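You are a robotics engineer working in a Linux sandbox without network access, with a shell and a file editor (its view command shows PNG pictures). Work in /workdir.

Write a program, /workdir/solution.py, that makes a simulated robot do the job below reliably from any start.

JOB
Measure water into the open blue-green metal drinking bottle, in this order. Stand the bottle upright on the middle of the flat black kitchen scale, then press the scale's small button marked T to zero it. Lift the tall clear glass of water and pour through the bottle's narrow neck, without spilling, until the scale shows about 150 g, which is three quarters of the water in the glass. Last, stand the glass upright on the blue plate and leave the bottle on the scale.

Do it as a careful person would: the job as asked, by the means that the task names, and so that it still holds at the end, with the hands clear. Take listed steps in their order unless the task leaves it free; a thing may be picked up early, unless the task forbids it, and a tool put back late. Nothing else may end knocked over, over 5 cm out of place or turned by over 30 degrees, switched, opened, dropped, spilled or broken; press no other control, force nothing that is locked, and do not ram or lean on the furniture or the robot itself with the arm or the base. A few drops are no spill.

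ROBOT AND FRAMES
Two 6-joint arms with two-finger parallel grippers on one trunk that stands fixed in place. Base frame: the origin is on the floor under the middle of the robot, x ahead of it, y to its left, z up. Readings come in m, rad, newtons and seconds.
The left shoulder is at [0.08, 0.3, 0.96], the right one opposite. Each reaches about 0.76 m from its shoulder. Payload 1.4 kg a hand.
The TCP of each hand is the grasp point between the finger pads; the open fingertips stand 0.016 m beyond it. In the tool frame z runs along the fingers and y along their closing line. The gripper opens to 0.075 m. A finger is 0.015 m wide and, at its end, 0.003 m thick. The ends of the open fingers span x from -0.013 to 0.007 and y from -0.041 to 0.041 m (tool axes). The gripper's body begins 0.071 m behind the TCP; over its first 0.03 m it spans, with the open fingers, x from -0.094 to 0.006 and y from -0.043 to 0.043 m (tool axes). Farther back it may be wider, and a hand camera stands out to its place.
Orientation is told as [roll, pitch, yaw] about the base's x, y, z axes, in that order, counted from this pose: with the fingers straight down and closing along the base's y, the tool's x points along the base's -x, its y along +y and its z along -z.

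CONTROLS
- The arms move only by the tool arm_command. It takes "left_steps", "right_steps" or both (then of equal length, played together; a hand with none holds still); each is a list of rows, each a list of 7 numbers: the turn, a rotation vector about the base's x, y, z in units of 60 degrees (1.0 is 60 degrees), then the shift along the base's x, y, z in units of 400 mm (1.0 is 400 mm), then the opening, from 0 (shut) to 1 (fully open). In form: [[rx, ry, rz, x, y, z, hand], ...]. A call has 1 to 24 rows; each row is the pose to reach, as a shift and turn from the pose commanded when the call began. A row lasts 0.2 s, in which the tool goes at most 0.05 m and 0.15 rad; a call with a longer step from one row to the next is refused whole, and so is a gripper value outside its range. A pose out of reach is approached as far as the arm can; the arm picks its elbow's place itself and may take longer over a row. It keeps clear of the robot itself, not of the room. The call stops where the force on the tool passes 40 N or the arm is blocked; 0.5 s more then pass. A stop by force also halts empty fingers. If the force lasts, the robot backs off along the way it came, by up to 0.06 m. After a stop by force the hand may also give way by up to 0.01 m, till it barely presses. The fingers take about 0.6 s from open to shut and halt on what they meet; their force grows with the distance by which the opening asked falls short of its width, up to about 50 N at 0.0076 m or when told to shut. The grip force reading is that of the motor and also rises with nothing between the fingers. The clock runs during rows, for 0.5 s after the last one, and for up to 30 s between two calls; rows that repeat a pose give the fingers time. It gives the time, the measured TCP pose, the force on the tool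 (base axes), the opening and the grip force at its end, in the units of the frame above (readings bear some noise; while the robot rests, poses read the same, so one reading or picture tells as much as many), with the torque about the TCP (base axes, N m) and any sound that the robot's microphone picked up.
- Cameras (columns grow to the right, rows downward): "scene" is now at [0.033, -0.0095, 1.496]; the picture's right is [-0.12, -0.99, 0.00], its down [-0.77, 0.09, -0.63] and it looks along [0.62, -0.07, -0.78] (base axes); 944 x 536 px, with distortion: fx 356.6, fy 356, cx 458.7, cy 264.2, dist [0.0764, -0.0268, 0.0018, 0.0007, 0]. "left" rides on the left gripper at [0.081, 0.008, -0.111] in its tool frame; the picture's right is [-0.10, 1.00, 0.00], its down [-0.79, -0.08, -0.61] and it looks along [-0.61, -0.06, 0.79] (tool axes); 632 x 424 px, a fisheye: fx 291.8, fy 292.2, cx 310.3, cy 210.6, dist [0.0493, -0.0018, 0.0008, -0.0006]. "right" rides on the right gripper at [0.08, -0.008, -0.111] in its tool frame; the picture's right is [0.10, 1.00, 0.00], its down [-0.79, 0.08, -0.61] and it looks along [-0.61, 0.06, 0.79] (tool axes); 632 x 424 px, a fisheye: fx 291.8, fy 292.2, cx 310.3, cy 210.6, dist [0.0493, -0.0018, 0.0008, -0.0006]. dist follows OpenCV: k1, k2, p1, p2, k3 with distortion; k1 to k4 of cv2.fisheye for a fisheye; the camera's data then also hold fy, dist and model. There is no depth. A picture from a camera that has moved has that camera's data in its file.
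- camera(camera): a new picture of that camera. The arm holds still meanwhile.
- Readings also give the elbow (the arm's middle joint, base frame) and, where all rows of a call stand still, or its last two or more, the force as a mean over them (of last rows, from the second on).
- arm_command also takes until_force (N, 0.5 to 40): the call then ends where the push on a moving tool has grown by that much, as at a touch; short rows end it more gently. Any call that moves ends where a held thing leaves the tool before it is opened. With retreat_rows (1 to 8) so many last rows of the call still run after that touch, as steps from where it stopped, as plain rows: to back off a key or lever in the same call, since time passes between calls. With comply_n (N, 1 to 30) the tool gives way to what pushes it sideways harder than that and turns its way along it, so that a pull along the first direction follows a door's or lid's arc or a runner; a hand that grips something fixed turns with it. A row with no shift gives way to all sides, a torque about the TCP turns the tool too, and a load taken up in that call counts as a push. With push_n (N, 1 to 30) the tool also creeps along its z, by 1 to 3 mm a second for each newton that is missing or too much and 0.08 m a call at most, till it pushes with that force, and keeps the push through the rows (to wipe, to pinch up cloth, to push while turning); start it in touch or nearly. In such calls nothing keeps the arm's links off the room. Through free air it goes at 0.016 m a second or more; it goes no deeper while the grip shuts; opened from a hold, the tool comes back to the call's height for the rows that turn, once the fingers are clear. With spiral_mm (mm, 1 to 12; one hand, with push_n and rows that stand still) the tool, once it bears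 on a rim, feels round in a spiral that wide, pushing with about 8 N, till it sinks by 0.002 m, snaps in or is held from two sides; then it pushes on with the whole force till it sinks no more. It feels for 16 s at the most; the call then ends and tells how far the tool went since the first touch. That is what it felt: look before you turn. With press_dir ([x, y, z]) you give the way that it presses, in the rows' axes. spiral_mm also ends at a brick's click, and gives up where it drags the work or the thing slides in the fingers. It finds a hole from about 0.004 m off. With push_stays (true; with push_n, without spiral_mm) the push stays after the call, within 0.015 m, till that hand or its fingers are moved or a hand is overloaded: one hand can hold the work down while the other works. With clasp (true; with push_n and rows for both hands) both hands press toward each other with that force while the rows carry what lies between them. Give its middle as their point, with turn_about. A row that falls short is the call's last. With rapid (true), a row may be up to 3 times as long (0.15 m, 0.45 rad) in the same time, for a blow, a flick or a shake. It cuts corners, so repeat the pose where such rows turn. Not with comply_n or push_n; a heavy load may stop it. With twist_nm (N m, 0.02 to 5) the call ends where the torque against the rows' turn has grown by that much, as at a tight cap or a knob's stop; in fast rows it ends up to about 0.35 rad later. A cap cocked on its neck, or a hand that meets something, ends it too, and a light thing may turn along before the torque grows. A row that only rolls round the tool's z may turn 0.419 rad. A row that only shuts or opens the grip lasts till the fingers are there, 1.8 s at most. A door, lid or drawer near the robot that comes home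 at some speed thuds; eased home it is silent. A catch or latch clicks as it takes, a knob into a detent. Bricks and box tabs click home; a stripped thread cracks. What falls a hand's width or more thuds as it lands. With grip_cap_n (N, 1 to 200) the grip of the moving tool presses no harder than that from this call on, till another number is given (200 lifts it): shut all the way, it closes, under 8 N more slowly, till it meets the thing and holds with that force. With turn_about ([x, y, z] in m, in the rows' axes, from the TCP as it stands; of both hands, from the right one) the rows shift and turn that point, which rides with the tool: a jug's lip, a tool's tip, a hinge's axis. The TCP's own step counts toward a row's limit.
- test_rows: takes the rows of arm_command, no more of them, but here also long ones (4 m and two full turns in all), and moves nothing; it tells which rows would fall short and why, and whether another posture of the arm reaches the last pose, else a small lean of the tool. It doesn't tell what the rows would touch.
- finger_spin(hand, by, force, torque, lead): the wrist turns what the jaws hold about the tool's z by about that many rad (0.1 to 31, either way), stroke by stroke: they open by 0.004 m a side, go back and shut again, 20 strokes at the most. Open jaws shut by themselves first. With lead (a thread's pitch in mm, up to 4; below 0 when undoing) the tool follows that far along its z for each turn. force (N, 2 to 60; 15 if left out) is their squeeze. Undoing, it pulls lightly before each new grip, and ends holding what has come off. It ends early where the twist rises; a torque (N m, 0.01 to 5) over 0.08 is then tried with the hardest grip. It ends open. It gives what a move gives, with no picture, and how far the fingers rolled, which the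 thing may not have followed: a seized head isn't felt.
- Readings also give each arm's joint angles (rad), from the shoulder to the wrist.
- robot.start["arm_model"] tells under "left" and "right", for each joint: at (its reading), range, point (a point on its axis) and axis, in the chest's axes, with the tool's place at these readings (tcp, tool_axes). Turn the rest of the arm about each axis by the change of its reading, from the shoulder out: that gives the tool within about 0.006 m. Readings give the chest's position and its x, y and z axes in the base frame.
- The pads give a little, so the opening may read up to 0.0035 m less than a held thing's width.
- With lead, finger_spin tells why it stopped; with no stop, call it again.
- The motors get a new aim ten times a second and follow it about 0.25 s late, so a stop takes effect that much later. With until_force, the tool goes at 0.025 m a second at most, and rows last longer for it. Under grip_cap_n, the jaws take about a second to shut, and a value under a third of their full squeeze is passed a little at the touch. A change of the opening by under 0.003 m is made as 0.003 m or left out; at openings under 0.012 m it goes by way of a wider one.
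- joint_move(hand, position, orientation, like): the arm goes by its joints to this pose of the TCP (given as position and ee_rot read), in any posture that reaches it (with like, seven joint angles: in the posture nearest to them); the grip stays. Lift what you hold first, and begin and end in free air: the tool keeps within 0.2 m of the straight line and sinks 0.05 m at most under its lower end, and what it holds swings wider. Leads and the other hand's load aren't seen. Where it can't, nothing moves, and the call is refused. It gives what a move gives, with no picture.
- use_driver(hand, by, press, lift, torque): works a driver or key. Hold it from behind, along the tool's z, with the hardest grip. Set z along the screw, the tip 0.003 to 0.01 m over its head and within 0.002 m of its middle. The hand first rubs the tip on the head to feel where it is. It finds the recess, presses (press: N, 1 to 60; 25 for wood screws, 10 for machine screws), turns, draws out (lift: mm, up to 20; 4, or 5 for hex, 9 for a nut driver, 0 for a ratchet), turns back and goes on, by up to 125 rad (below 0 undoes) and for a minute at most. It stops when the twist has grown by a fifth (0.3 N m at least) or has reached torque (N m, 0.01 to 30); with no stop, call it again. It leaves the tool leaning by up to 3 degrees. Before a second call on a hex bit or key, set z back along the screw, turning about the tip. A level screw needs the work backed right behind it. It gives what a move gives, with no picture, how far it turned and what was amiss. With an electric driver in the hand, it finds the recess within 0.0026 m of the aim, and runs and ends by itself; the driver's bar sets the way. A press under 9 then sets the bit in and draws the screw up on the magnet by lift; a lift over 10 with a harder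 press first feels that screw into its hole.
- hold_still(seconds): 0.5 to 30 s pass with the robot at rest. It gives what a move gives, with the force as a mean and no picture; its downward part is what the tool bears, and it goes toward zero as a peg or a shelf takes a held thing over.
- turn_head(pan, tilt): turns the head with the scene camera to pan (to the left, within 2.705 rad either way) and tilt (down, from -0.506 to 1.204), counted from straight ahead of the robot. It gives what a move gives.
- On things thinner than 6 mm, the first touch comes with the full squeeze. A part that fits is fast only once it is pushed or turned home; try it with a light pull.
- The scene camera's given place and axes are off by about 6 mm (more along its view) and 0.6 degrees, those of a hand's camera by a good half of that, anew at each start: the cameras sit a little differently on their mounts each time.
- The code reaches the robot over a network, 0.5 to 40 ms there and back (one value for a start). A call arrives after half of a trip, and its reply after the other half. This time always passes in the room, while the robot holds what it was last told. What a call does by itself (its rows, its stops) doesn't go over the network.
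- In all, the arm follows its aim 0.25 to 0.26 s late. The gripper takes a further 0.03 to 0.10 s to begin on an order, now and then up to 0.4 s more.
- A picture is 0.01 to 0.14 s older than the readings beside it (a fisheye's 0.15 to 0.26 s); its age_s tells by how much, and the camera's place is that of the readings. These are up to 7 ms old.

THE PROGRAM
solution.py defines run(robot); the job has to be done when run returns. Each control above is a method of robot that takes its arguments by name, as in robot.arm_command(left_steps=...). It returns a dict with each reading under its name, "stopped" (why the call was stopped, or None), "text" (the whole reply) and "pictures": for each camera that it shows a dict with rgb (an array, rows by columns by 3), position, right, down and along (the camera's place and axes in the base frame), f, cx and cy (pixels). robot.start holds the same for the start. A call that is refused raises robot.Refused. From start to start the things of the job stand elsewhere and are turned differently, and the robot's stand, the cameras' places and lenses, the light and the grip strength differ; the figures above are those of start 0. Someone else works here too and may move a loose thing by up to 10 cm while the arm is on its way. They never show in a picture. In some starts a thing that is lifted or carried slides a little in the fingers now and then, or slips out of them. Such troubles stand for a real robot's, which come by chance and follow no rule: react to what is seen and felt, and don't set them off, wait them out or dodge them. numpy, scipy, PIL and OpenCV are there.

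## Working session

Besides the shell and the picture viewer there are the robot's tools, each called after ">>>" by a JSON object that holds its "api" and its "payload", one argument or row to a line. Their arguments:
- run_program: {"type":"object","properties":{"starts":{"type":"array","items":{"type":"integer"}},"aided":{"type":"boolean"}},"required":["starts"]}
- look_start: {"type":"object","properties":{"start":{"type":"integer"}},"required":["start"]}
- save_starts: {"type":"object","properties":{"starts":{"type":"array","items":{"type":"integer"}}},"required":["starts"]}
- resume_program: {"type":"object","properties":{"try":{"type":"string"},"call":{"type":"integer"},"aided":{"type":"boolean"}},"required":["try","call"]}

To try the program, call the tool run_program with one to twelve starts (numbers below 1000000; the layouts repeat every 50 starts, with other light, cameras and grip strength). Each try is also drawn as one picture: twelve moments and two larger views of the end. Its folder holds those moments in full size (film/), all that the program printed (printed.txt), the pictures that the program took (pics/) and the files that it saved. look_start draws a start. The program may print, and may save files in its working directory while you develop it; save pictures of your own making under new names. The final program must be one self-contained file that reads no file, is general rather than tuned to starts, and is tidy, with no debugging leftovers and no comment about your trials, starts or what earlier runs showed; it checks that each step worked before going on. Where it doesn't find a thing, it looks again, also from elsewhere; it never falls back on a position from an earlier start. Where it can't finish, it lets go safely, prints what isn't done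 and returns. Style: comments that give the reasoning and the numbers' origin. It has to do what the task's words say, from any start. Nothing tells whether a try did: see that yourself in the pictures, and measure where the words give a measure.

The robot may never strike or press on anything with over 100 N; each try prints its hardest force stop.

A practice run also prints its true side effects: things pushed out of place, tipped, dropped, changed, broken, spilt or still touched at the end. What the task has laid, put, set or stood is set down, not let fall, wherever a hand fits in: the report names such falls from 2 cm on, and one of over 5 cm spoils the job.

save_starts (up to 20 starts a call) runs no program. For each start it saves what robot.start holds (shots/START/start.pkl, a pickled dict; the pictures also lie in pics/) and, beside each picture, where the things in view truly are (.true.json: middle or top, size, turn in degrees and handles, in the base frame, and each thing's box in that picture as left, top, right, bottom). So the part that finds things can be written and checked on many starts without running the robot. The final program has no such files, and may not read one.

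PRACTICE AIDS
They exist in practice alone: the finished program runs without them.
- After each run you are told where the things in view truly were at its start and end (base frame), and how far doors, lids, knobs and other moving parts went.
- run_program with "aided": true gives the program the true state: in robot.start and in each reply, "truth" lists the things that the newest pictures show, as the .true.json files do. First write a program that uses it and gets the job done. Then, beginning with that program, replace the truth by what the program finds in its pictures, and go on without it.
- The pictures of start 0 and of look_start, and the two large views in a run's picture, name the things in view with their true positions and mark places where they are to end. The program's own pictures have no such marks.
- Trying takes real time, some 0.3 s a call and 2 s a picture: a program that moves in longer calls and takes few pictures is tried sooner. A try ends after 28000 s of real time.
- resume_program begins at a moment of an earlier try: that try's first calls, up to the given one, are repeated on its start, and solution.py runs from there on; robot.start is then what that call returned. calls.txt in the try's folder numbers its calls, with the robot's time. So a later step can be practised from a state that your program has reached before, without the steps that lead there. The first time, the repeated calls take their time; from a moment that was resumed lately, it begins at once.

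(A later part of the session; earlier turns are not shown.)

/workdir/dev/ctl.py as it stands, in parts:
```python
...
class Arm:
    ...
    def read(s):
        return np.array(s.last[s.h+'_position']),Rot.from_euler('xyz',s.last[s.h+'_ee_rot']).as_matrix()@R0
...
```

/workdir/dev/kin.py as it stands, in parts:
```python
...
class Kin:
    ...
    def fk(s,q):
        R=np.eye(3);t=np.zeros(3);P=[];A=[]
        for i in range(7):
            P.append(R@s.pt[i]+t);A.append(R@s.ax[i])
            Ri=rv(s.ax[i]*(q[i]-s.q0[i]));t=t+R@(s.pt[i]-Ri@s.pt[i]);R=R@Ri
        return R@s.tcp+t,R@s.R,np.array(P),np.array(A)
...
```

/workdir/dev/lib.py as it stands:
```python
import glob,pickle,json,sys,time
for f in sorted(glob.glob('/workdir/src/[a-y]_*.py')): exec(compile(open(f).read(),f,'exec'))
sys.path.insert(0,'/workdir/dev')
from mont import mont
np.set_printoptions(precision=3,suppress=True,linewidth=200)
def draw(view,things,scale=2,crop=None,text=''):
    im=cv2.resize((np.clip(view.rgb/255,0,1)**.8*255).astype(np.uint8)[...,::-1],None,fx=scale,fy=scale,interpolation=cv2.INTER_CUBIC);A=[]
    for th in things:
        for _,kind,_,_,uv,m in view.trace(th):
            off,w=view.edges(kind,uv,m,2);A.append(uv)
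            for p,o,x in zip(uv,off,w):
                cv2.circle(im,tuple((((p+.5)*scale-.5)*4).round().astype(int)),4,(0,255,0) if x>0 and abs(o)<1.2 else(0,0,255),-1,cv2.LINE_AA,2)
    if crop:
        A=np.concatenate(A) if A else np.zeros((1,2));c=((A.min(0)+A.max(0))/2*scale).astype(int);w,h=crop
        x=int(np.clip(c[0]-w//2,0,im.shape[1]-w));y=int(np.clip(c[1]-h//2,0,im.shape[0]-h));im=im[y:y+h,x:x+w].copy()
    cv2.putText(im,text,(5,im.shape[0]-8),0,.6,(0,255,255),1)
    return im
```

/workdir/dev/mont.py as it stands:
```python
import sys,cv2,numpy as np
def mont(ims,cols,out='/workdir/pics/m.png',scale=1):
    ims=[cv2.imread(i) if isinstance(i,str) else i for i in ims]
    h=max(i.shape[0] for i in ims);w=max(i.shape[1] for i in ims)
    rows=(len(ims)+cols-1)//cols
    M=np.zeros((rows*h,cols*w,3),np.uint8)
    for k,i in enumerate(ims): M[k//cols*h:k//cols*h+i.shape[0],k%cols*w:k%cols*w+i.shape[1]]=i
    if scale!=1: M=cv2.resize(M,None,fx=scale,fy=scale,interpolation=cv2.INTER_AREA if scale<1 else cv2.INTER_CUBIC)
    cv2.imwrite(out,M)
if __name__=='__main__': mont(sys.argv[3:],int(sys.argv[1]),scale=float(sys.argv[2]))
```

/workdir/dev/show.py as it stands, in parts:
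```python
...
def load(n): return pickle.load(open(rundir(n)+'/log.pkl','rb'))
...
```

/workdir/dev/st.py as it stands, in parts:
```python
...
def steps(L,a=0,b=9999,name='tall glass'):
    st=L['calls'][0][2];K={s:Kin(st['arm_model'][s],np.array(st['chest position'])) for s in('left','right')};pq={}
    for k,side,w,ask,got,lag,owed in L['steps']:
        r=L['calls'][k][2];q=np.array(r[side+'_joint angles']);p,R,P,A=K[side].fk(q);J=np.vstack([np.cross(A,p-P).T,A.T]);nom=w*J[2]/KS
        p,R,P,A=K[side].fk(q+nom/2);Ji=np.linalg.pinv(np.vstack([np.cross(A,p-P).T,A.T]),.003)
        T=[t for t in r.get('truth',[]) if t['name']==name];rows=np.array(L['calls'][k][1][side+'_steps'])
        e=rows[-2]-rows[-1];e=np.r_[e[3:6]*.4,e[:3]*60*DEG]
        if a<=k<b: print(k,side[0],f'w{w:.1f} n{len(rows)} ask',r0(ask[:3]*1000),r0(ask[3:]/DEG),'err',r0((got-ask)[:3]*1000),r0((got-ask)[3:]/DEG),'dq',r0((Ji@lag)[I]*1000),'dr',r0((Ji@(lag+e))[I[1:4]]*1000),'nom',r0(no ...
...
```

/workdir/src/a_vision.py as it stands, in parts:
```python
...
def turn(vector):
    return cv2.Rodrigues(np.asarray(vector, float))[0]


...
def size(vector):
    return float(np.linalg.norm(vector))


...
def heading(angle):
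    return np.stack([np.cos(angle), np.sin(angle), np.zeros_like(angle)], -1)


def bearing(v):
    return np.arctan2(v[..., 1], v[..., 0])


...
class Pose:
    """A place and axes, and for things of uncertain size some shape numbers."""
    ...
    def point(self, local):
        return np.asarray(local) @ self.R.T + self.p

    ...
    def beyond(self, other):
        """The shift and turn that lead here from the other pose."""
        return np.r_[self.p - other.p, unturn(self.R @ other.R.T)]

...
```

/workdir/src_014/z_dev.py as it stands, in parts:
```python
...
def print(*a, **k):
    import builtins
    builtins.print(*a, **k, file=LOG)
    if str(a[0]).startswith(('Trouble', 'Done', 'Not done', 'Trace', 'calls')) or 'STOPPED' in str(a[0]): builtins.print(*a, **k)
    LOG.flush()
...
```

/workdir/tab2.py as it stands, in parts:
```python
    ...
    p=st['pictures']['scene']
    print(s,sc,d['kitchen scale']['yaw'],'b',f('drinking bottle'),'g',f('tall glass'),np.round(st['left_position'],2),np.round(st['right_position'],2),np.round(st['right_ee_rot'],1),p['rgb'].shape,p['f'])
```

```bash
cd /workdir && python3 dev/show.py 2 1 20s32:38 20s32:39 && ls runs/020_start32 runs/020_start32/film | head -40; cat shots/32/pics/*scene*.true.json | python3 -c "
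import json,sys
d=json.load(sys.stdin)
for t in (d if isinstance(d,list) else d.get('things',d)):
    if 'scale' in str(t.get('name')) or 'T' == str(t.get('name'))[-1:] or 'button' in str(t.get('name')): print(t)
"; python3 - <<'E'
import sys;sys.path.insert(0,'/workdir/dev')
from show import *
L=load('20s32')
for k in range(125,139):
    n,kw,r=L['calls'][k]
    print(k,[ (t['name'],t.get('centre',t.get('top')),t.get('parts',t.get('handles',''))) for t in r.get('truth',[]) if 'scale' in t['name'] or 'butt' in t['name']][:3],r.get('left_contact_force'),r.get('left_opening'))
E
```

```text
runs/020_start32:
calls.txt
film
film.png
log.pkl
notes.txt
pics
printed.txt
solution.py

runs/020_start32/film:
00_0s.png
01_33s.png
02_50s.png
03_80s.png
04_108s.png
05_122s.png
06_158s.png
07_200s.png
08_220s.png
09_232s.png
10_237s.png
11_241s.png
{'name': 'kitchen scale pan', 'top': [0.698, -0.05, 0.928], 'size': [0.146, 0.14], 'yaw': -90.0}
{'name': 'kitchen scale tare button', 'centre': [0.594, -0.105, 0.929], 'handles': [[0.594, -0.105, 0.931]], 'moves': 'slides', 'axis': [0.0, 0.0, -1.0], 'now': -0.0, 'shut_open': [0.0, 0.002], 'box': [572, 364, 583, 373]}
{'name': 'dishwasher power button', 'centre': [0.477, 0.188, 0.771], 'handles': [[0.475, 0.188, 0.771]], 'moves': 'slides', 'axis': [1.0, 0.0, 0.0], 'now': -0.0, 'shut_open': [0.0, 0.002], 'box': [403, 450, 411, 458]}
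{'name': 'dishwasher start button', 'centre': [0.477, -0.152, 0.771], 'handles': [[0.475, -0.152, 0.771]], 'moves': 'slides', 'axis': [1.0, 0.0, 0.0], 'now': -0.0, 'shut_open': [0.0, 0.002], 'box': [592, 483, 602, 491]}
{'name': 'kitchen scale', 'centre': [0.68, -0.05, 0.919], 'size': [0.17, 0.22, 0.018], 'yaw': -90.0, 'tilt': 0, 'foot_top_z': [0.91, 0.928], 'box': [498, 293, 595, 382]}
125 [('kitchen scale pan', [0.698, -0.05, 0.928], ''), ('kitchen scale tare button', [0.594, -0.105, 0.929], [[0.594, -0.105, 0.931]]), ('kitchen scale', [0.68, -0.05, 0.919], '')] [3.8, -3.6, 1.4] 0.0
126 [('kitchen scale pan', [0.698, -0.05, 0.928], ''), ('kitchen scale tare button', [0.594, -0.105, 0.929], [[0.594, -0.105, 0.931]]), ('kitchen scale', [0.68, -0.05, 0.919], '')] [1.7, -1.3, 1.2] 0.0
127 [('kitchen scale pan', [0.698, -0.05, 0.928], ''), ('kitchen scale tare button', [0.594, -0.105, 0.929], [[0.594, -0.105, 0.931]]), ('kitchen scale', [0.68, -0.05, 0.919], '')] [-5.6, 5.1, -2.2] 0.0
128 [('kitchen scale pan', [0.698, -0.05, 0.928], ''), ('kitchen scale tare button', [0.594, -0.105, 0.929], [[0.594, -0.105, 0.931]]), ('kitchen scale', [0.68, -0.05, 0.919], '')] [-4.9, 4.8, 0.0] 0.0
129 [('kitchen scale pan', [0.698, -0.05, 0.928], ''), ('kitchen scale tare button', [0.594, -0.105, 0.929], [[0.594, -0.105, 0.931]]), ('kitchen scale', [0.68, -0.05, 0.919], '')] [-0.9, 0.6, 0.0] 0.0
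130 [('kitchen scale pan', [0.698, -0.05, 0.928], ''), ('kitchen scale tare button', [0.594, -0.105, 0.929], [[0.594, -0.105, 0.93]]), ('kitchen scale', [0.68, -0.05, 0.919], '')] [-5.2, 5.0, -0.7] 0.0
131 [('kitchen scale pan', [0.698, -0.05, 0.928], ''), ('kitchen scale tare button', [0.594, -0.105, 0.929], [[0.594, -0.105, 0.93]]), ('kitchen scale', [0.68, -0.05, 0.919], '')] [-8.2, 7.2, 0.4] 0.0
132 [('kitchen scale pan', [0.698, -0.05, 0.928], ''), ('kitchen scale tare button', [0.594, -0.105, 0.929], [[0.594, -0.105, 0.93]]), ('kitchen scale', [0.68, -0.05, 0.919], '')] [0.2, -0.3, 1.7] 0.0
133 [('kitchen scale pan', [0.698, -0.05, 0.928], ''), ('kitchen scale tare button', [0.594, -0.105, 0.928], [[0.594, -0.105, 0.93]]), ('kitchen scale', [0.68, -0.05, 0.919], '')] [1.7, 0.4, 2.0] 0.0
134 [('kitchen scale pan', [0.682, -0.042, 0.928], ''), ('kitchen scale tare button', [0.576, -0.093, 0.929], [[0.576, -0.093, 0.931]]), ('kitchen scale', [0.664, -0.041, 0.919], '')] [6.5, -3.8, -2.8] 0.0
135 [('kitchen scale pan', [0.676, -0.039, 0.934], ''), ('kitchen scale tare button', [0.572, -0.092, 0.942], [[0.572, -0.092, 0.944]]), ('kitchen scale', [0.658, -0.039, 0.926], '')] [3.8, -4.6, -3.7] 0.0
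136 [('kitchen scale pan', [0.677, -0.039, 0.934], ''), ('kitchen scale tare button', [0.573, -0.093, 0.945], [[0.573, -0.093, 0.947]]), ('kitchen scale', [0.658, -0.039, 0.927], '')] [7.3, -6.9, -3.4] 0.0
137 [('kitchen scale pan', [0.68, -0.042, 0.937], ''), ('kitchen scale tare button', [0.576, -0.095, 0.95], [[0.576, -0.095, 0.951]]), ('kitchen scale', [0.661, -0.041, 0.931], '')] [2.6, -2.1, -5.1] 0.0
138 [('kitchen scale pan', [0.682, -0.05, 0.928], ''), ('kitchen scale tare button', [0.58, -0.108, 0.929], [[0.58, -0.108, 0.931]]), ('kitchen scale', [0.664, -0.05, 0.919], '')] [2.6, -1.6, -1.4] 0.0
```

View /workdir/pics/m.png

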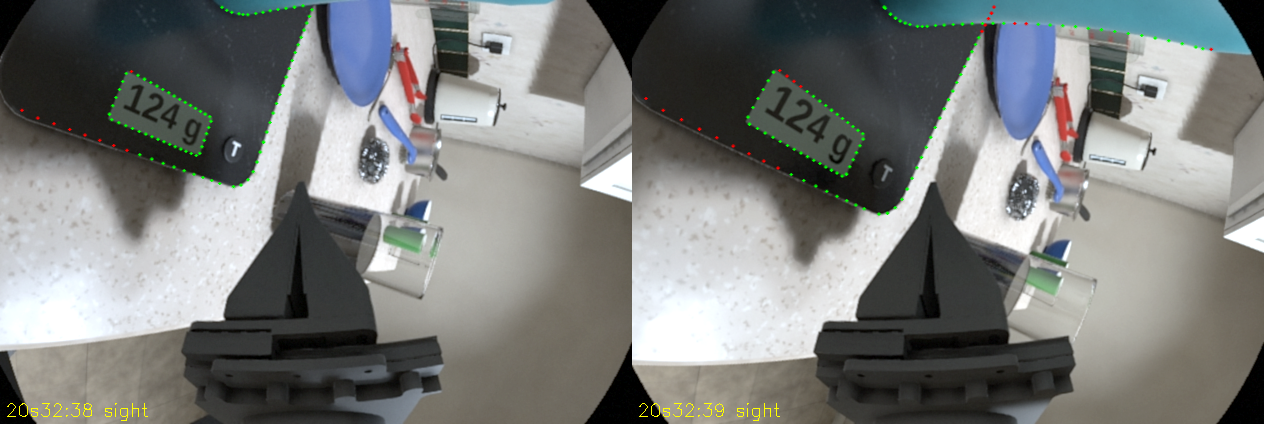

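```bash
cd /workdir && python3 - <<'E'
import sys;sys.path.insert(0,'/workdir/dev')
from show import *
L=load('20s32')
m=L['calls'][0][2]['arm_model']
np.set_printoptions(precision=3,suppress=True)
for s in m:
    print(s)
    for k in m[s]: print(' ',k,np.array(m[s][k]).tolist())
for k in range(129,136):
    r=L['calls'][k][2];print(k,r['left_position'],r['left_ee_rot'],r['left_contact_force'],r['left_moment'],r['text'][:160].replace('\n',' '))
E
grep -n "sight\|pick\|press\|watch" runs/020_start17/notes.txt | cut -c1-150 | head -30
```

```text
left
  at [-0.00436, 0.46216, 0.0, 1.62089, 1.06081, 1.58109, -0.00506]
  range [[-2.58309, 3.01942], [-1.53589, 2.05949], [0.0, 0.0], [0.03491, 3.05433], [-1.53589, 1.53589], [0.03491, 3.10669], [-2.05949, 2.05949]]
  point [[0.06, 0.3, -0.0409], [0.08, 0.3001, 0.0], [0.08, 0.3001, 0.0], [0.1977, 0.3006, 0.2363], [0.4407, 0.3017, 0.1686], [0.48, 0.3019, 0.0945], [0.4404, 0.302, 0.0593]]
  axis [[0.0, 0.0, -1.0], [-0.0044, 1.0, 0.0], [0.0, 0.0, 0.0], [-0.0044, 1.0, 0.0], [-0.0044, 1.0, 0.0], [1.0, 0.0044, -0.0022], [0.0023, -0.0104, 0.9999]]
  slides [False, False, False, False, False, False, False]
  tcp [0.3961, 0.3034, -0.0716]
  tool_axes [[-1.0, 0.0006, 0.0023], [0.0006, 0.9999, 0.0104], [-0.0023, 0.0104, -0.9999]]
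right
  at [0.00646, 0.45571, 0.0, 1.63276, 1.0383, 1.57778, 0.00297]
  range [[-2.58309, 3.01942], [-1.53589, 2.05949], [0.0, 0.0], [0.03491, 3.05433], [-1.53589, 1.53589], [0.03491, 3.10669], [-2.05949, 2.05949]]
  point [[0.06, -0.3, -0.0409], [0.08, -0.2998, 0.0], [0.08, -0.2998, 0.0], [0.1962, -0.2991, 0.2371], [0.4388, -0.2975, 0.168], [0.4794, -0.2973, 0.0946], [0.4404, -0.2978, 0.0587]]
  axis [[0.0, 0.0, 1.0], [-0.0065, 1.0, 0.0], [0.0, 0.0, 0.0], [-0.0065, 1.0, 0.0], [-0.0065, 1.0, 0.0], [-0.9999, -0.0065, -0.015], [0.015, -0.0069, -0.9999]]
  slides [False, False, False, False, False, False, False]
  tcp [0.3984, -0.2988, -0.0729]
  tool_axes [[-0.9999, -0.0035, -0.015], [-0.0034, 1.0, -0.007], [0.015, -0.0069, -0.9999]]
129 [0.5833, -0.0956, 0.9344] [0.932, -0.1, -2.174] [-0.9, 0.6, 0.0] [-0.02, 0.03, 0.0] clock: 169.4 left_position: [0.5833, -0.0956, 0.9344] left_ee_rot: [0.932, -0.1, -2.174] left_contact_force: [-0.9, 0.6, 0.0] left_moment: [-0.02, 0.03, 0.0] le
130 [0.5841, -0.097, 0.934] [0.946, -0.102, -2.177] [-5.2, 5.0, -0.7] [-0.09, -0.03, -0.03] clock: 170.5 left_position: [0.5841, -0.097, 0.934] left_ee_rot: [0.946, -0.102, -2.177] left_contact_force: [-5.2, 5.0, -0.7] left_moment: [-0.09, -0.03, -0.03
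131 [0.5852, -0.0972, 0.9331] [0.955, -0.103, -2.177] [-8.2, 7.2, 0.4] [-0.1, -0.06, 0.0] clock: 171.7 left_position: [0.5852, -0.0972, 0.9331] left_ee_rot: [0.955, -0.103, -2.177] left_contact_force: [-8.2, 7.2, 0.4] left_moment: [-0.1, -0.06, 0.0] 
132 [0.586, -0.0991, 0.9334] [0.965, -0.103, -2.18] [0.2, -0.3, 1.7] [-0.04, 0.0, 0.0] clock: 172.8 left_position: [0.586, -0.0991, 0.9334] left_ee_rot: [0.965, -0.103, -2.18] left_contact_force: [0.2, -0.3, 1.7] left_moment: [-0.04, 0.0, 0.0] lef
133 [0.5875, -0.0989, 0.9321] [0.977, -0.105, -2.178] [1.7, 0.4, 2.0] [0.04, -0.01, -0.05] clock: 173.9 left_position: [0.5875, -0.0989, 0.9321] left_ee_rot: [0.977, -0.105, -2.178] left_contact_force: [1.7, 0.4, 2.0] left_moment: [0.04, -0.01, -0.05]
134 [0.5687, -0.0867, 0.9356] [0.848, -0.077, -2.192] [6.5, -3.8, -2.8] [0.05, -0.15, -0.33] clock: 175.9 left_position: [0.5687, -0.0867, 0.9356] left_ee_rot: [0.848, -0.077, -2.192] left_contact_force: [6.5, -3.8, -2.8] left_moment: [0.05, -0.15, -0.3
135 [0.5661, -0.0845, 0.9497] [0.85, -0.125, -2.162] [3.8, -4.6, -3.7] [0.04, 0.0, -0.02] clock: 177.8 left_position: [0.5661, -0.0845, 0.9497] left_ee_rot: [0.85, -0.125, -2.162] left_contact_force: [3.8, -4.6, -3.7] left_moment: [0.04, 0.0, -0.02] 
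4:pick bottle yaw off 0 cost 0.0
6:2 c12 sight [0.97] err[-15.7 2.1 9.9][-1.5 -4.7 -1.9] bo[-2.3 -2.6 0.5]
8:4 c16 sight [1.0] err[-15. 0.8 10. ][-1.7 -4.7 -1.7] bo[-2.3 -2.6 0.5]
9:5 c18 sight [0.94] err[-14.5 -0.1 11.6][-1.5 -4.5 -1.7] bo[-2.3 -2.6 0.5]
10:6 c20 sight [0.83] err[-15. 0.1 11.4][-1.8 -4.8 -1.4] bo[-2.3 -2.6 0.5]
22:press [  0.  55. -45.] 0.16
24:18 c63 sight [0.96,0.68] err[-12.1 0.2 6.6][-3.4 -1.2 -1.7] sc[-1.7 -2. 0. ] bo[-1.5 -2.4 0.5]
25:19 c66 sight [0.91,0.85] err[-12.9 0.1 6. ][-3.4 -0.7 -1.8] sc[-1.7 -2. 0. ] bo[-1.9 -2.7 0.5]
27:watch 0.0
28:20 c77 sight [0.92,0.68] err[-16.4 2.6 9.5][-2.3 -4.1 -1.5] bo[-2.7 -2.4 0.5] sc[-1.8 -2.2 0. ]
30:pick glass yaw off 0 cost 0.2
32:23 c81 sight [0.87,0.69] err[-0.8 3.2 5.9][0.5 -2.5 0.8] gl[-3.4 -1.6 0. ] bo[-2.4 -0.9 0.5]
34:25 c85 sight [0.87,0.56] err[0.1 3.5 4.2][0.6 -1.7 0.7] gl[-3.4 -1.6 0. ] bo[-1.4 -1.4 0.5]
35:26 c87 sight [0.88,0.5] err[0.5 3.6 4.8][0.5 -1.8 1. ] gl[-3.4 -1.6 0. ] bo[-2.5 -1.8 0.5]
36:27 c89 sight [0.9,0.4] err[-0.2 4.4 5.5][0.5 -1.6 0.6] gl[-3.4 -1.6 0. ] bo[-1.4 -2.9 0.5]
45:35 c107 sight [1.0,0.0] err[-3.1 3.6 4.4][0.7 -0.2 2.2] bo[-2.7 -2.4 0.5] gl[-1.4 -3.6 -3.8]t2.2/2
48:38 c112 sight [0.89,0.82] err[-5.1 -3. 1.9][1.5 -0.4 1.1] bo[-2.7 -2.4 0.5] gl[-2.5 -10.7 -3.7]t23.7/24
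52:42 c119 sight [0.83,0.82] err[-6.3 0.1 -1.7][1.7 -0.8 1. ] bo[-2.7 -2.4 0.5] gl[-3.6 -11.2 -3.6]t44.5/45
60:49 c132 sight [0.76,0.79] err[-6.3 2.9 -2.6][1.7 -1. 0.8] bo[-2.7 -2.4 0.5] gl[-4.8 -11.8 -1.4]t56.8/57
68:56 c145 sight [0.87,0.8] err[-6.2 2.8 -2.5][1.4 -0.8 0.2] bo[-2.7 -2.4 0.5] gl[-4.6 -12.4 -2.7]t56.7/57
76:63 c158 sight [0.84,0.77] err[-6.5 4.3 -2.4][1.6 -0.9 0.1] bo[-2.7 -2.4 0.5] gl[-5. -13.7 -3.3]t56.3/57
93:80 c183 sight [0.9,0.86] err[-6.6 2.2 -2. ][1.4 -1.1 -0.6] bo[-2.7 -2.4 0.5] gl[-5.4 -13.7 0.5]t75.3/75
98:85 c189 sight [0.81,0.89] err[-7.3 2.1 -1.2][1.4 -1.1 -0.9] bo[-2.7 -2.4 0.5] gl[-5.2 -15.5 1.3]t76.8/77
103:90 c195 sight [0.76,0.89] err[-7.3 1.8 -1.4][1.4 -1.1 -1.2] bo[-2.7 -2.4 0.5] gl[-5.8 -15.3 1.9]t79.2/79
108:95 c201 sight [0.79,0.88] err[-7.5 1.7 -1.7][1.4 -1.1 -1.4] bo[-2.7 -2.4 0.5] gl[-6.5 -15.6 1.8]t80.9/81
112:99 c206 sight [0.84,0.89] err[-7.3 1.7 -1.6][1.4 -1.1 -1.7] bo[-2.7 -2.4 0.5] gl[-5.9 -15.7 1.8]t81.5/82
```

```bash
cd /workdir && cat dev/lib.py | head -40; cat dev/kin.py; cat dev/t_plan.py | head -50; cat > dev/t_err.py <<'E'
import sys;sys.path.insert(0,'/workdir/dev')
from show import *
from kin import Kin
np.set_printoptions(precision=1,suppress=True,linewidth=200)
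NAMES = {'Bottle': 'drinking bottle', 'Glass': 'tall glass', 'Scale': 'kitchen scale'}
res={}
for run in sys.argv[1:]:
    L=load(run);st=L['calls'][0][2];K={s:Kin(st['arm_model'][s],np.array(st['chest position'])) for s in('left','right')};last={}
    for n in L['notes']:
        if n['tag']!='sight': continue
        s=n['cam'];r=next(c[2] for c in L['calls'][n['call']::-1] if s+'_position' in c[2])
        q=np.array(r[s+'_joint angles']);read=Pose(r[s+'_position'],Rotation.from_euler('xyz',r[s+'_ee_rot']).as_matrix()@np.diag([-1,1,-1]))
        e=Pose(*n['carrier']).beyond(read);p,R,P,A=K[s].fk(q);J=np.vstack([np.cross(A,p-P).T,A.T])
        sg=1 if s=='left' else -1
        cur=dict(e=e,q=q,J=J,R=read.R,pl=turn(-sg*q[0]*UP),bad=turn(q[0]*UP),p=read.p)
        if s in last and np.abs(q-last[s]['q']).max()>0.3:
            o=last[s];W=np.diag([1,1,1,.15,.15,.15])
            def via(a,b): return (o['e'].reshape(2,3)@a@b.T).ravel()
            # joint offsets with prior + constant shift
            def gp(sq,sp,sr):
                def B(c): return np.c_[c['J']*sq,np.eye(6)[:,:3]*sp,np.r_[np.zeros((3,3)),c['R']]*sr]
                Bo=B(o);x=Bo.T@np.linalg.solve(Bo@Bo.T+np.diag([.001]*3+[.004]*3)**2,o['e']);return B(cur)@x
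            pred=dict(base=o['e'],plane=via(o['pl'],cur['pl']),bad=via(o['bad'],cur['bad']),tool=via(o['R'],cur['R']),joint=gp(.02,.001,0),mix=gp(.02,.006,.005),mix2=gp(np.array([.01,.02,0,.02,.03,.03,.03]),.008,.008))
            for k,v in pred.items(): res.setdefault((s,k),[]).append([size((v-e)[:3])*1000,size((v-e)[3:])/DEG])
        last[s]=cur
for k,v in res.items(): v=np.array(v);print(k,len(v),'rms',np.sqrt((v**2).mean(0)),'max',v.max(0))
E
python3 dev/t_err.py 14s0 14s4 14s6 14s32 20s0 20s4 20s17 20s32
```

```text
import glob,pickle,json,sys,time
for f in sorted(glob.glob('/workdir/src/[a-y]_*.py')): exec(compile(open(f).read(),f,'exec'))
sys.path.insert(0,'/workdir/dev')
from mont import mont
np.set_printoptions(precision=3,suppress=True,linewidth=200)
def draw(view,things,scale=2,crop=None,text=''):
    im=cv2.resize((np.clip(view.rgb/255,0,1)**.8*255).astype(np.uint8)[...,::-1],None,fx=scale,fy=scale,interpolation=cv2.INTER_CUBIC);A=[]
    for th in things:
        for _,kind,_,_,uv,m in view.trace(th):
            off,w=view.edges(kind,uv,m,2);A.append(uv)
            for p,o,x in zip(uv,off,w):
                cv2.circle(im,tuple((((p+.5)*scale-.5)*4).round().astype(int)),4,(0,255,0) if x>0 and abs(o)<1.2 else(0,0,255),-1,cv2.LINE_AA,2)
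    if crop:
        A=np.concatenate(A) if A else np.zeros((1,2));c=((A.min(0)+A.max(0))/2*scale).astype(int);w,h=crop
        x=int(np.clip(c[0]-w//2,0,im.shape[1]-w));y=int(np.clip(c[1]-h//2,0,im.shape[0]-h));im=im[y:y+h,x:x+w].copy()
    cv2.putText(im,text,(5,im.shape[0]-8),0,.6,(0,255,255),1)
    return im
import numpy as np, pickle
from scipy.spatial.transform import Rotation as Rot
R0=np.diag([-1.,1,-1])
def rv(v): return Rot.from_rotvec(v).as_matrix()
def logr(R): return Rot.from_matrix(R).as_rotvec()
def att(yaw,down,roll=0):
    return Rot.from_euler('ZYX',[yaw,down,roll]).as_matrix()@np.array([[0,0,1.],[0,1,0],[-1,0,0]])
class Kin:
    def __init__(s,m,chest):
        s.q0=np.array(m['at']);s.rng=np.array(m['range']);s.pt=np.array(m['point'])+chest;s.ax=np.array(m['axis'])
        s.tcp=np.array(m['tcp'])+chest;s.R=np.array(m['tool_axes']).T
    def fk(s,q):
        R=np.eye(3);t=np.zeros(3);P=[];A=[]
        for i in range(7):
            P.append(R@s.pt[i]+t);A.append(R@s.ax[i])
            Ri=rv(s.ax[i]*(q[i]-s.q0[i]));t=t+R@(s.pt[i]-Ri@s.pt[i]);R=R@Ri
        return R@s.tcp+t,R@s.R,np.array(P),np.array(A)
    def ik(s,p,R,q=None):
        q=(s.q0 if q is None else q).copy()
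        for it in range(60):
            pp,RR,P,A=s.fk(q)
            e=np.r_[p-pp,0.3*logr(R@RR.T)]
            if np.linalg.norm(e)<1e-4:break
            J=np.vstack([np.cross(A,pp-P).T,0.3*A.T])
            d=J.T@np.linalg.solve(J@J.T+1e-4*np.eye(6),e)
            d*=min(1,0.4/np.abs(d).max())
            q=np.clip(q+d,s.rng[:,0],s.rng[:,1])
        m=np.minimum(q-s.rng[:,0],s.rng[:,1]-q);m[2]=9
        return q,np.linalg.norm(e),m
if __name__=='__main__':
    st=pickle.load(open('shots/0/start.pkl','rb'))
    K={h:Kin(st['arm_model'][h],np.array(st['chest position'])) for h in('left','right')}
    k=K['right']
    np.set_printoptions(precision=2,suppress=True,linewidth=200)
    print(np.linalg.norm(k.pt[3]-k.pt[1]),np.linalg.norm(k.pt[4]-k.pt[3]),k.pt[5]-k.pt[4],k.tcp-k.pt[4])
    for z in (0.99,1.05,1.10,1.15):
      print('z',z)
      for dn in (0,10,20,30,45,60,75):
        ok=[r for r in np.arange(0.15,0.82,0.01) if (lambda o:o[1]<1e-3 and o[2].min()>0.05)(k.ik(np.array([0.06+r,-0.3,z]),att(0,np.radians(dn))))]
        print(dn,np.round([min(ok),max(ok)],2))
import sys;sys.path.insert(0,'dev')
from lib import *
class Rb: pass
class Stop(Exception): pass
def stop(*a,**k): raise Stop
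import builtins,io,contextlib
np.set_printoptions(precision=0)
for s in (0,1,4,5,6,8,10,11,14,17,19,22,29,32,33,37,39):
    r=Rb();r.start=pickle.load(open(f'shots/{s}/start.pkl','rb'));j=Job(r)
    T={t['name']:t for t in json.load(open(f'shots/{s}/pics/000_scene.true.json'))['things']}
    for th,n in((j.scale,'kitchen scale'),(j.bottle,'drinking bottle'),(j.glass,'tall glass')): th.p=np.r_[T[n]['centre'][:2],.91]
    j.plate.p=j.scale.p+[.125,-.19,0];j.expect=lambda t:0
    for a in(j.left,j.right): a.go=stop;a.mount=Pose([.08,0,-.111])
    f=io.StringIO()
    def tr(g,*a):
        try:
            with contextlib.redirect_stdout(f): g(*a)
        except Stop: pass
    tr(j.pick,j.left,j.bottle);j.bottle.p=j.place(j.bottle);tr(j.press_button);tr(j.watch);tr(j.pick,j.right,j.glass)
    j.right.hold=Pose([0,0,.106],attitude(0,PITCH)).inverse();tr(j.pour)
    pl=j.place(j.glass);y=j.right.toward(pl);st=[round(j.right.strain(Pose(pl+h*UP-b*heading(y),turn(y*UP))*j.right.hold.inverse()),2) for h,b in((.03,.01),(.015,0))]
    print(s,list(j.scale.p[:2].round(2).tolist()),f.getvalue().replace('\n',' | ').replace('yaw off','').replace('cost',''),st)
('left', 'base') 16 rms [7.2 2.7] max [13.2  7.1]
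('left', 'plane') 16 rms [9.1 2.5] max [15.   6.6]
('left', 'bad') 16 rms [6.3 3.4] max [11.8  7.9]
('left', 'tool') 16 rms [12.2  2.8] max [25.   5.3]
('left', 'joint') 16 rms [6.4 1.9] max [10.  4.]
('left', 'mix') 16 rms [5.7 1.9] max [11.3  3.4]
('left', 'mix2') 16 rms [4.7 1.9] max [9.6 3.4]
('right', 'base') 45 rms [6.4 2.1] max [18.7  6. ]
('right', 'plane') 45 rms [6.5 2.1] max [18.2  5.8]
('right', 'bad') 45 rms [6.5 2.1] max [18.2  5.8]
('right', 'tool') 45 rms [10.6  3. ] max [24.4  6.7]
('right', 'joint') 45 rms [11.7  1.4] max [28.8  3.3]
('right', 'mix') 45 rms [5.8 1.4] max [12.2  3.3]
('right', 'mix2') 45 rms [5.2 1.4] max [12.3  3.3]
```

```bash
cd /workdir && cat > dev/t_err2.py <<'E'
import sys;sys.path.insert(0,'/workdir/dev')
from show import *
from kin import Kin
np.set_printoptions(precision=1,suppress=True,linewidth=200)
seqs=[]
for run in sys.argv[1:]:
    L=load(run);st=L['calls'][0][2];K={s:Kin(st['arm_model'][s],np.array(st['chest position'])) for s in('left','right')};S={'left':[],'right':[]}
    for n in L['notes']:
        if n['tag']!='sight': continue
        s=n['cam'];r=next(c[2] for c in L['calls'][n['call']::-1] if s+'_position' in c[2])
        q=np.array(r[s+'_joint angles']);read=Pose(r[s+'_position'],Rotation.from_euler('xyz',r[s+'_ee_rot']).as_matrix()@np.diag([-1,1,-1]))
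        e=Pose(*n['carrier']).beyond(read);p,R,P,A=K[s].fk(q);J=np.vstack([np.cross(A,p-P).T,A.T])
        w=(4.3 if s=='right' else 1.2)*(r[s+'_grip_force']>10 and r[s+'_opening']>.03)
        S[s].append(dict(e=e,q=q,J=J,R=read.R,w=w,s=s))
    seqs+=list(S.values())
KS=np.array([80,62,80,62,9.3,10,10])
def ev(sq,sp,sr,mode,flex=0,mean=np.zeros(7)):
    out={'left':[],'right':[],'first':[]}
    for S in seqs:
        x=np.zeros(13);Pm=np.eye(13);o=None
        for c in S:
            B=np.c_[c['J']*sq,np.eye(6)[:,:3]*sp,np.r_[np.zeros((3,3)),c['R']]*sr]
            known=-flex*c['J']@(c['w']*c['J'][2]/KS)+c['J']@mean
            d=c['e']-B@x-known
            if o is None: out['first'].append([size(d[:3])*1000,size(d[3:])/DEG])
            elif np.abs(c['q']-o['q']).max()>.3: out[c['s']].append([size(d[:3])*1000,size(d[3:])/DEG])
            if mode=='inc': x=x+np.linalg.pinv(B)@d
            elif mode=='new': x=np.linalg.pinv(B)@(c['e']-known)
            else:
                Pm=Pm+mode*np.eye(13);G=Pm@B.T@np.linalg.inv(B@Pm@B.T+1e-9*np.eye(6));x=x+G@d;Pm=Pm-G@B@Pm
            o=c
    return ' '.join(f'{k} {np.sqrt((np.array(v)**2).mean(0))}{np.array(v).max(0)}' for k,v in out.items())
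for sq,sp,sr in((.02,.006,.005),(np.array([.01,.02,0,.02,.03,.03,.03]),.008,.008),(.02,.008,.0),(np.array([.01,.015,0,.02,.03,.03,.03]),.006,0),(.02,.012,.0)):
    for mode in('new','inc',.05): print(np.array(sq)*1000,sp,sr,mode,ev(sq,sp,sr,mode))
for flex in(0,.05,.1,.2,.3): print(flex,ev(.02,.008,0,'inc',flex))
E
python3 dev/t_err2.py 14s0 14s4 14s6 14s32 20s0 20s4 20s17 20s32
```

```text
20.0 0.006 0.005 new left [5.7 1.9][11.4  3.6] right [5.9 1.4][12.1  3.4] first [13.4  4.1][21.5  6.5]
20.0 0.006 0.005 inc left [5.9 1.9][11.8  3.5] right [5.5 1.4][12.4  3.9] first [13.4  4.1][21.5  6.5]
20.0 0.006 0.005 0.05 left [5.8 2.1][12.4  4.1] right [5.8 1.5][13.3  4.2] first [13.4  4.1][21.5  6.5]
[10. 20.  0. 20. 30. 30. 30.] 0.008 0.008 new left [4.7 1.9][9.6 3.5] right [5.3 1.4][12.2  3.4] first [13.4  4.1][21.5  6.5]
[10. 20.  0. 20. 30. 30. 30.] 0.008 0.008 inc left [4.7 1.9][9.8 3.4] right [5.3 1.4][12.3  4. ] first [13.4  4.1][21.5  6.5]
[10. 20.  0. 20. 30. 30. 30.] 0.008 0.008 0.05 left [5.1 2.1][11.  4.] right [5.1 1.5][11.8  4.2] first [13.4  4.1][21.5  6.5]
20.0 0.008 0.0 new left [5.9 2. ][11.8  4.1] right [5.8 1.4][12.6  3.5] first [13.4  4.1][21.5  6.5]
20.0 0.008 0.0 inc left [6. 2.][12.2  4.1] right [5.6 1.4][12.9  3.5] first [13.4  4.1][21.5  6.5]
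20.0 0.008 0.0 0.05 left [6. 2.][12.4  4.2] right [6.5 1.4][14.6  3.3] first [13.4  4.1][21.5  6.5]
[10. 15.  0. 20. 30. 30. 30.] 0.006 0 new left [4.7 2. ][8.8 4.3] right [5.1 1.4][12.2  3.6] first [13.4  4.1][21.5  6.5]
[10. 15.  0. 20. 30. 30. 30.] 0.006 0 inc left [4.6 2. ][9.  4.2] right [5.4 1.4][12.5  3.6] first [13.4  4.1][21.5  6.5]
[10. 15.  0. 20. 30. 30. 30.] 0.006 0 0.05 left [5.3 2. ][10.2  4.3] right [5.8 1.4][14.5  3.3] first [13.4  4.1][21.5  6.5]
20.0 0.012 0.0 new left [6.2 2. ][12.3  4. ] right [5.7 1.4][12.8  3.4] first [13.4  4.1][21.5  6.5]
20.0 0.012 0.0 inc left [6.3 2. ][12.6  4. ] right [5.6 1.4][13.   3.5] first [13.4  4.1][21.5  6.5]
20.0 0.012 0.0 0.05 left [6. 2.][12.6  4.1] right [6.8 1.4][15.   3.2] first [13.4  4.1][21.5  6.5]
0 left [6. 2.][12.2  4.1] right [5.6 1.4][12.9  3.5] first [13.4  4.1][21.5  6.5]
0.05 left [6. 2.][12.2  4.1] right [5.7 1.4][12.9  3.2] first [13.4  4.1][21.5  6.5]
0.1 left [6. 2.][12.2  4.1] right [6.  1.3][12.9  2.9] first [13.4  4.1][21.5  6.5]
0.2 left [6. 2.][12.2  4.1] right [7.5 1.4][14.7  2.7] first [13.4  4.1][21.5  6.5]
0.3 left [6. 2.][12.2  4.1] right [9.6 1.7][20.5  2.9] first [13.4  4.1][21.5  6.5]
```

```bash
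cd /workdir && python3 - <<'E'
import json,numpy as np
for s in range(40):
    T={t['name']:t for t in json.load(open(f'shots/{s}/pics/000_scene.true.json'))['things']}
    c=lambda n:np.round(np.array(T[n]['centre'][:2])*1000).astype(int)
    print(s,c('kitchen scale'),'g',c('tall glass'),c('tall glass')-c('kitchen scale'),'b',c('drinking bottle'),c('drinking bottle')-c('kitchen scale'),T['kitchen scale']['yaw'],end=' | ' if s%2==0 else '\n')
E
grep -h "^press\|sank.*click" runs/014*/notes.txt runs/020*/notes.txt
```

```text
0 [680  50] g [ 583 -177] [ -97 -227] b [598 198] [-82 148] -90.0 | 1 [580 -50] g [ 555 -313] [ -25 -263] b [445 139] [-135  189] -90.0
2 [580 -50] g [ 435 -269] [-145 -219] b [514 194] [-66 244] -90.0 | 3 [580 -50] g [ 516 -240] [ -64 -190] b [510 147] [-70 197] -90.0
4 [ 580 -100] g [ 411 -287] [-169 -187] b [565 119] [-15 219] -90.0 | 5 [580  50] g [ 462 -167] [-118 -217] b [550 270] [-30 220] -90.0
6 [530 -50] g [ 370 -244] [-160 -194] b [458 122] [-72 172] -90.0 | 7 [680  50] g [ 638 -145] [ -42 -195] b [580 225] [-100  175] -90.0
8 [530   0] g [ 420 -259] [-110 -259] b [506 231] [-24 231] -90.0 | 9 [580 -50] g [ 490 -252] [ -90 -202] b [548 202] [-32 252] -90.0
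10 [ 580 -100] g [ 395 -254] [-185 -154] b [458 117] [-122  217] -90.0 | 11 [530 -50] g [ 387 -282] [-143 -232] b [444 243] [-86 293] -90.0
12 [580 -50] g [ 397 -281] [-183 -231] b [525 169] [-55 219] -90.0 | 13 [580   0] g [ 525 -215] [ -55 -215] b [441 212] [-139  212] -90.0
14 [580   0] g [ 489 -169] [ -91 -169] b [488 272] [-92 272] -90.0 | 15 [ 580 -100] g [ 494 -278] [ -86 -178] b [561  92] [-19 192] -90.0
16 [580 -50] g [ 518 -243] [ -62 -193] b [420 120] [-160  170] -90.0 | 17 [530   0] g [ 441 -135] [ -89 -135] b [527 178] [ -3 178] -90.0
18 [580 -50] g [ 497 -299] [ -83 -249] b [507 242] [-73 292] -90.0 | 19 [530 -50] g [ 507 -265] [ -23 -215] b [464 155] [-66 205] -90.0
20 [680  50] g [ 579 -205] [-101 -255] b [543 246] [-137  196] -90.0 | 21 [680  50] g [ 620 -191] [ -60 -241] b [573 232] [-107  182] -90.0
22 [ 580 -100] g [ 536 -371] [ -44 -271] b [463  54] [-117  154] -90.0 | 23 [580 -50] g [ 443 -296] [-137 -246] b [454 149] [-126  199] -90.0
24 [580 -50] g [ 455 -192] [-125 -142] b [541 255] [-39 305] -90.0 | 25 [680  50] g [ 577 -175] [-103 -225] b [575 202] [-105  152] -90.0
26 [680  50] g [ 584 -128] [ -96 -178] b [605 224] [-75 174] -90.0 | 27 [580 -50] g [ 392 -243] [-188 -193] b [538 226] [-42 276] -90.0
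28 [530   0] g [ 375 -199] [-155 -199] b [535 268] [  5 268] -90.0 | 29 [580 -50] g [ 389 -187] [-191 -137] b [576 224] [ -4 274] -90.0
press [ 0. 45.  0.] 0.17
 sank [15, 11, 4, 3] click
press [ 0. 35. 90.] 0.66
press [ 0. 35. 90.] 0.66
press [ 0. 35. 90.] 0.66
press [ 0. 35. 90.] 0.66
press [ 0. 40.  0.] 0.32
 sank [9, 6, 3, 2, 2, 1] click
press [ 0. 50.  0.] 0.09
 sank [15, 8, 6, 3, 3] click
press [ 0. 45.  0.] 0.17
 sank [15, 10, 6, 5, 3, 2, 2] click
press [  0.  55. -45.] 0.16
 sank [10, 6, 2, 0] click
press [ 0. 35. 90.] 0.66
 sank [13, 6, 3, 3, 2, 1, 2, 0] click
press [ 0. 40.  0.] 0.32
 sank [14, 13, 9, 10, 6, 2] clickTraceback (most recent call last):
  File "<stdin>", line 5, in <module>
  File "<stdin>", line 4, in <lambda>
KeyError: 'kitchen scale'
```

```bash
cd /workdir && cp -r src src_020 && python3 - <<'E'
import sys;sys.path.insert(0,'/workdir/dev')
from show import *
np.set_printoptions(precision=1,suppress=True,linewidth=200)
for run in ('20s32','14s32','20s17','20s0'):
    L=load(run);D=[]
    for n,kw,r in L['calls'][1:]:
        for s,sg in(('left',1),('right',-1)):
            if s+'_steps' in kw:
                q=r[s+'_joint angles'];tool=Pose(r[s+'_position'],Rotation.from_euler('xyz',r[s+'_ee_rot']).as_matrix()@np.diag([-1,1,-1]))
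                wrist=tool.point([-0.044,0,-0.167])-[.06,.3*sg,.96];ahead=heading(bearing(wrist));slope=np.arctan2(tool.R[2,2],tool.R[:,2]@ahead)
                x,z=wrist@ahead-.02-.074*np.cos(slope),wrist[2]-.074*np.sin(slope)
                D.append((q[3],np.hypot(x,z),np.sqrt(.264**2+.252**2+2*.264*.252*np.cos(q[3]-.24)),'out of reach' in r['text']))
    D=np.array(D)
    for a,b in((0,.4),(.4,.55),(.55,.7),(.7,.9),(.9,1.3),(1.3,2)):
        m=(D[:,0]>=a)&(D[:,0]<b)
        if m.any(): print(run,a,b,m.sum(),'span',np.array([D[m,1].min(),D[m,1].max()])*1000,'diff',np.array([f((D[m,1]-D[m,2])*1000) for f in(np.min,np.mean,np.max)]),'OOR',int(D[m,3].sum()))
E
grep -rn "joint_move" dev/*.py solution.py | head -5
```

```text
20s32 0 0.4 16 span [515.3 515.8] diff [-0.7 -0.4 -0.2] OOR 14
20s32 0.55 0.7 8 span [503.5 507.7] diff [-0.6 -0.4 -0.2] OOR 0
20s32 0.7 0.9 10 span [492.8 501.8] diff [-0.5 -0.3 -0.2] OOR 0
20s32 0.9 1.3 29 span [446.5 485.4] diff [-0.7 -0.2  0.2] OOR 0
20s32 1.3 2 13 span [354.  424.6] diff [-0.7 -0.1  0.8] OOR 0
14s32 0 0.4 11 span [515.3 515.9] diff [-0.7 -0.4 -0.1] OOR 8
14s32 0.55 0.7 12 span [502.1 506.2] diff [-0.6 -0.4 -0.1] OOR 0
14s32 0.7 0.9 9 span [491.  501.9] diff [-0.4 -0.3 -0. ] OOR 0
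14s32 0.9 1.3 8 span [445.4 482.3] diff [-0.5 -0.3  0. ] OOR 0
14s32 1.3 2 30 span [352.  445.4] diff [-0.5 -0.1  0.8] OOR 0
20s17 0.9 1.3 45 span [446.3 479. ] diff [-0.4  0.1  0.6] OOR 0
20s17 1.3 2 41 span [333.2 445. ] diff [-0.8 -0.1  0.5] OOR 0
20s0 0.7 0.9 4 span [491.9 492.7] diff [-0.3 -0.1  0.2] OOR 0
20s0 0.9 1.3 26 span [448.7 484.8] diff [-0.7 -0.2  0.2] OOR 0
20s0 1.3 2 48 span [331.4 444.2] diff [-0.7 -0.2  1. ] OOR 0
solution.py:54:        try: r=robot.joint_move(hand='right',position=list(map(float,p)),orientation=list(map(float,Rot.from_matrix(R@R0).as_euler('xyz'))),like=list(map(float,c)))
```

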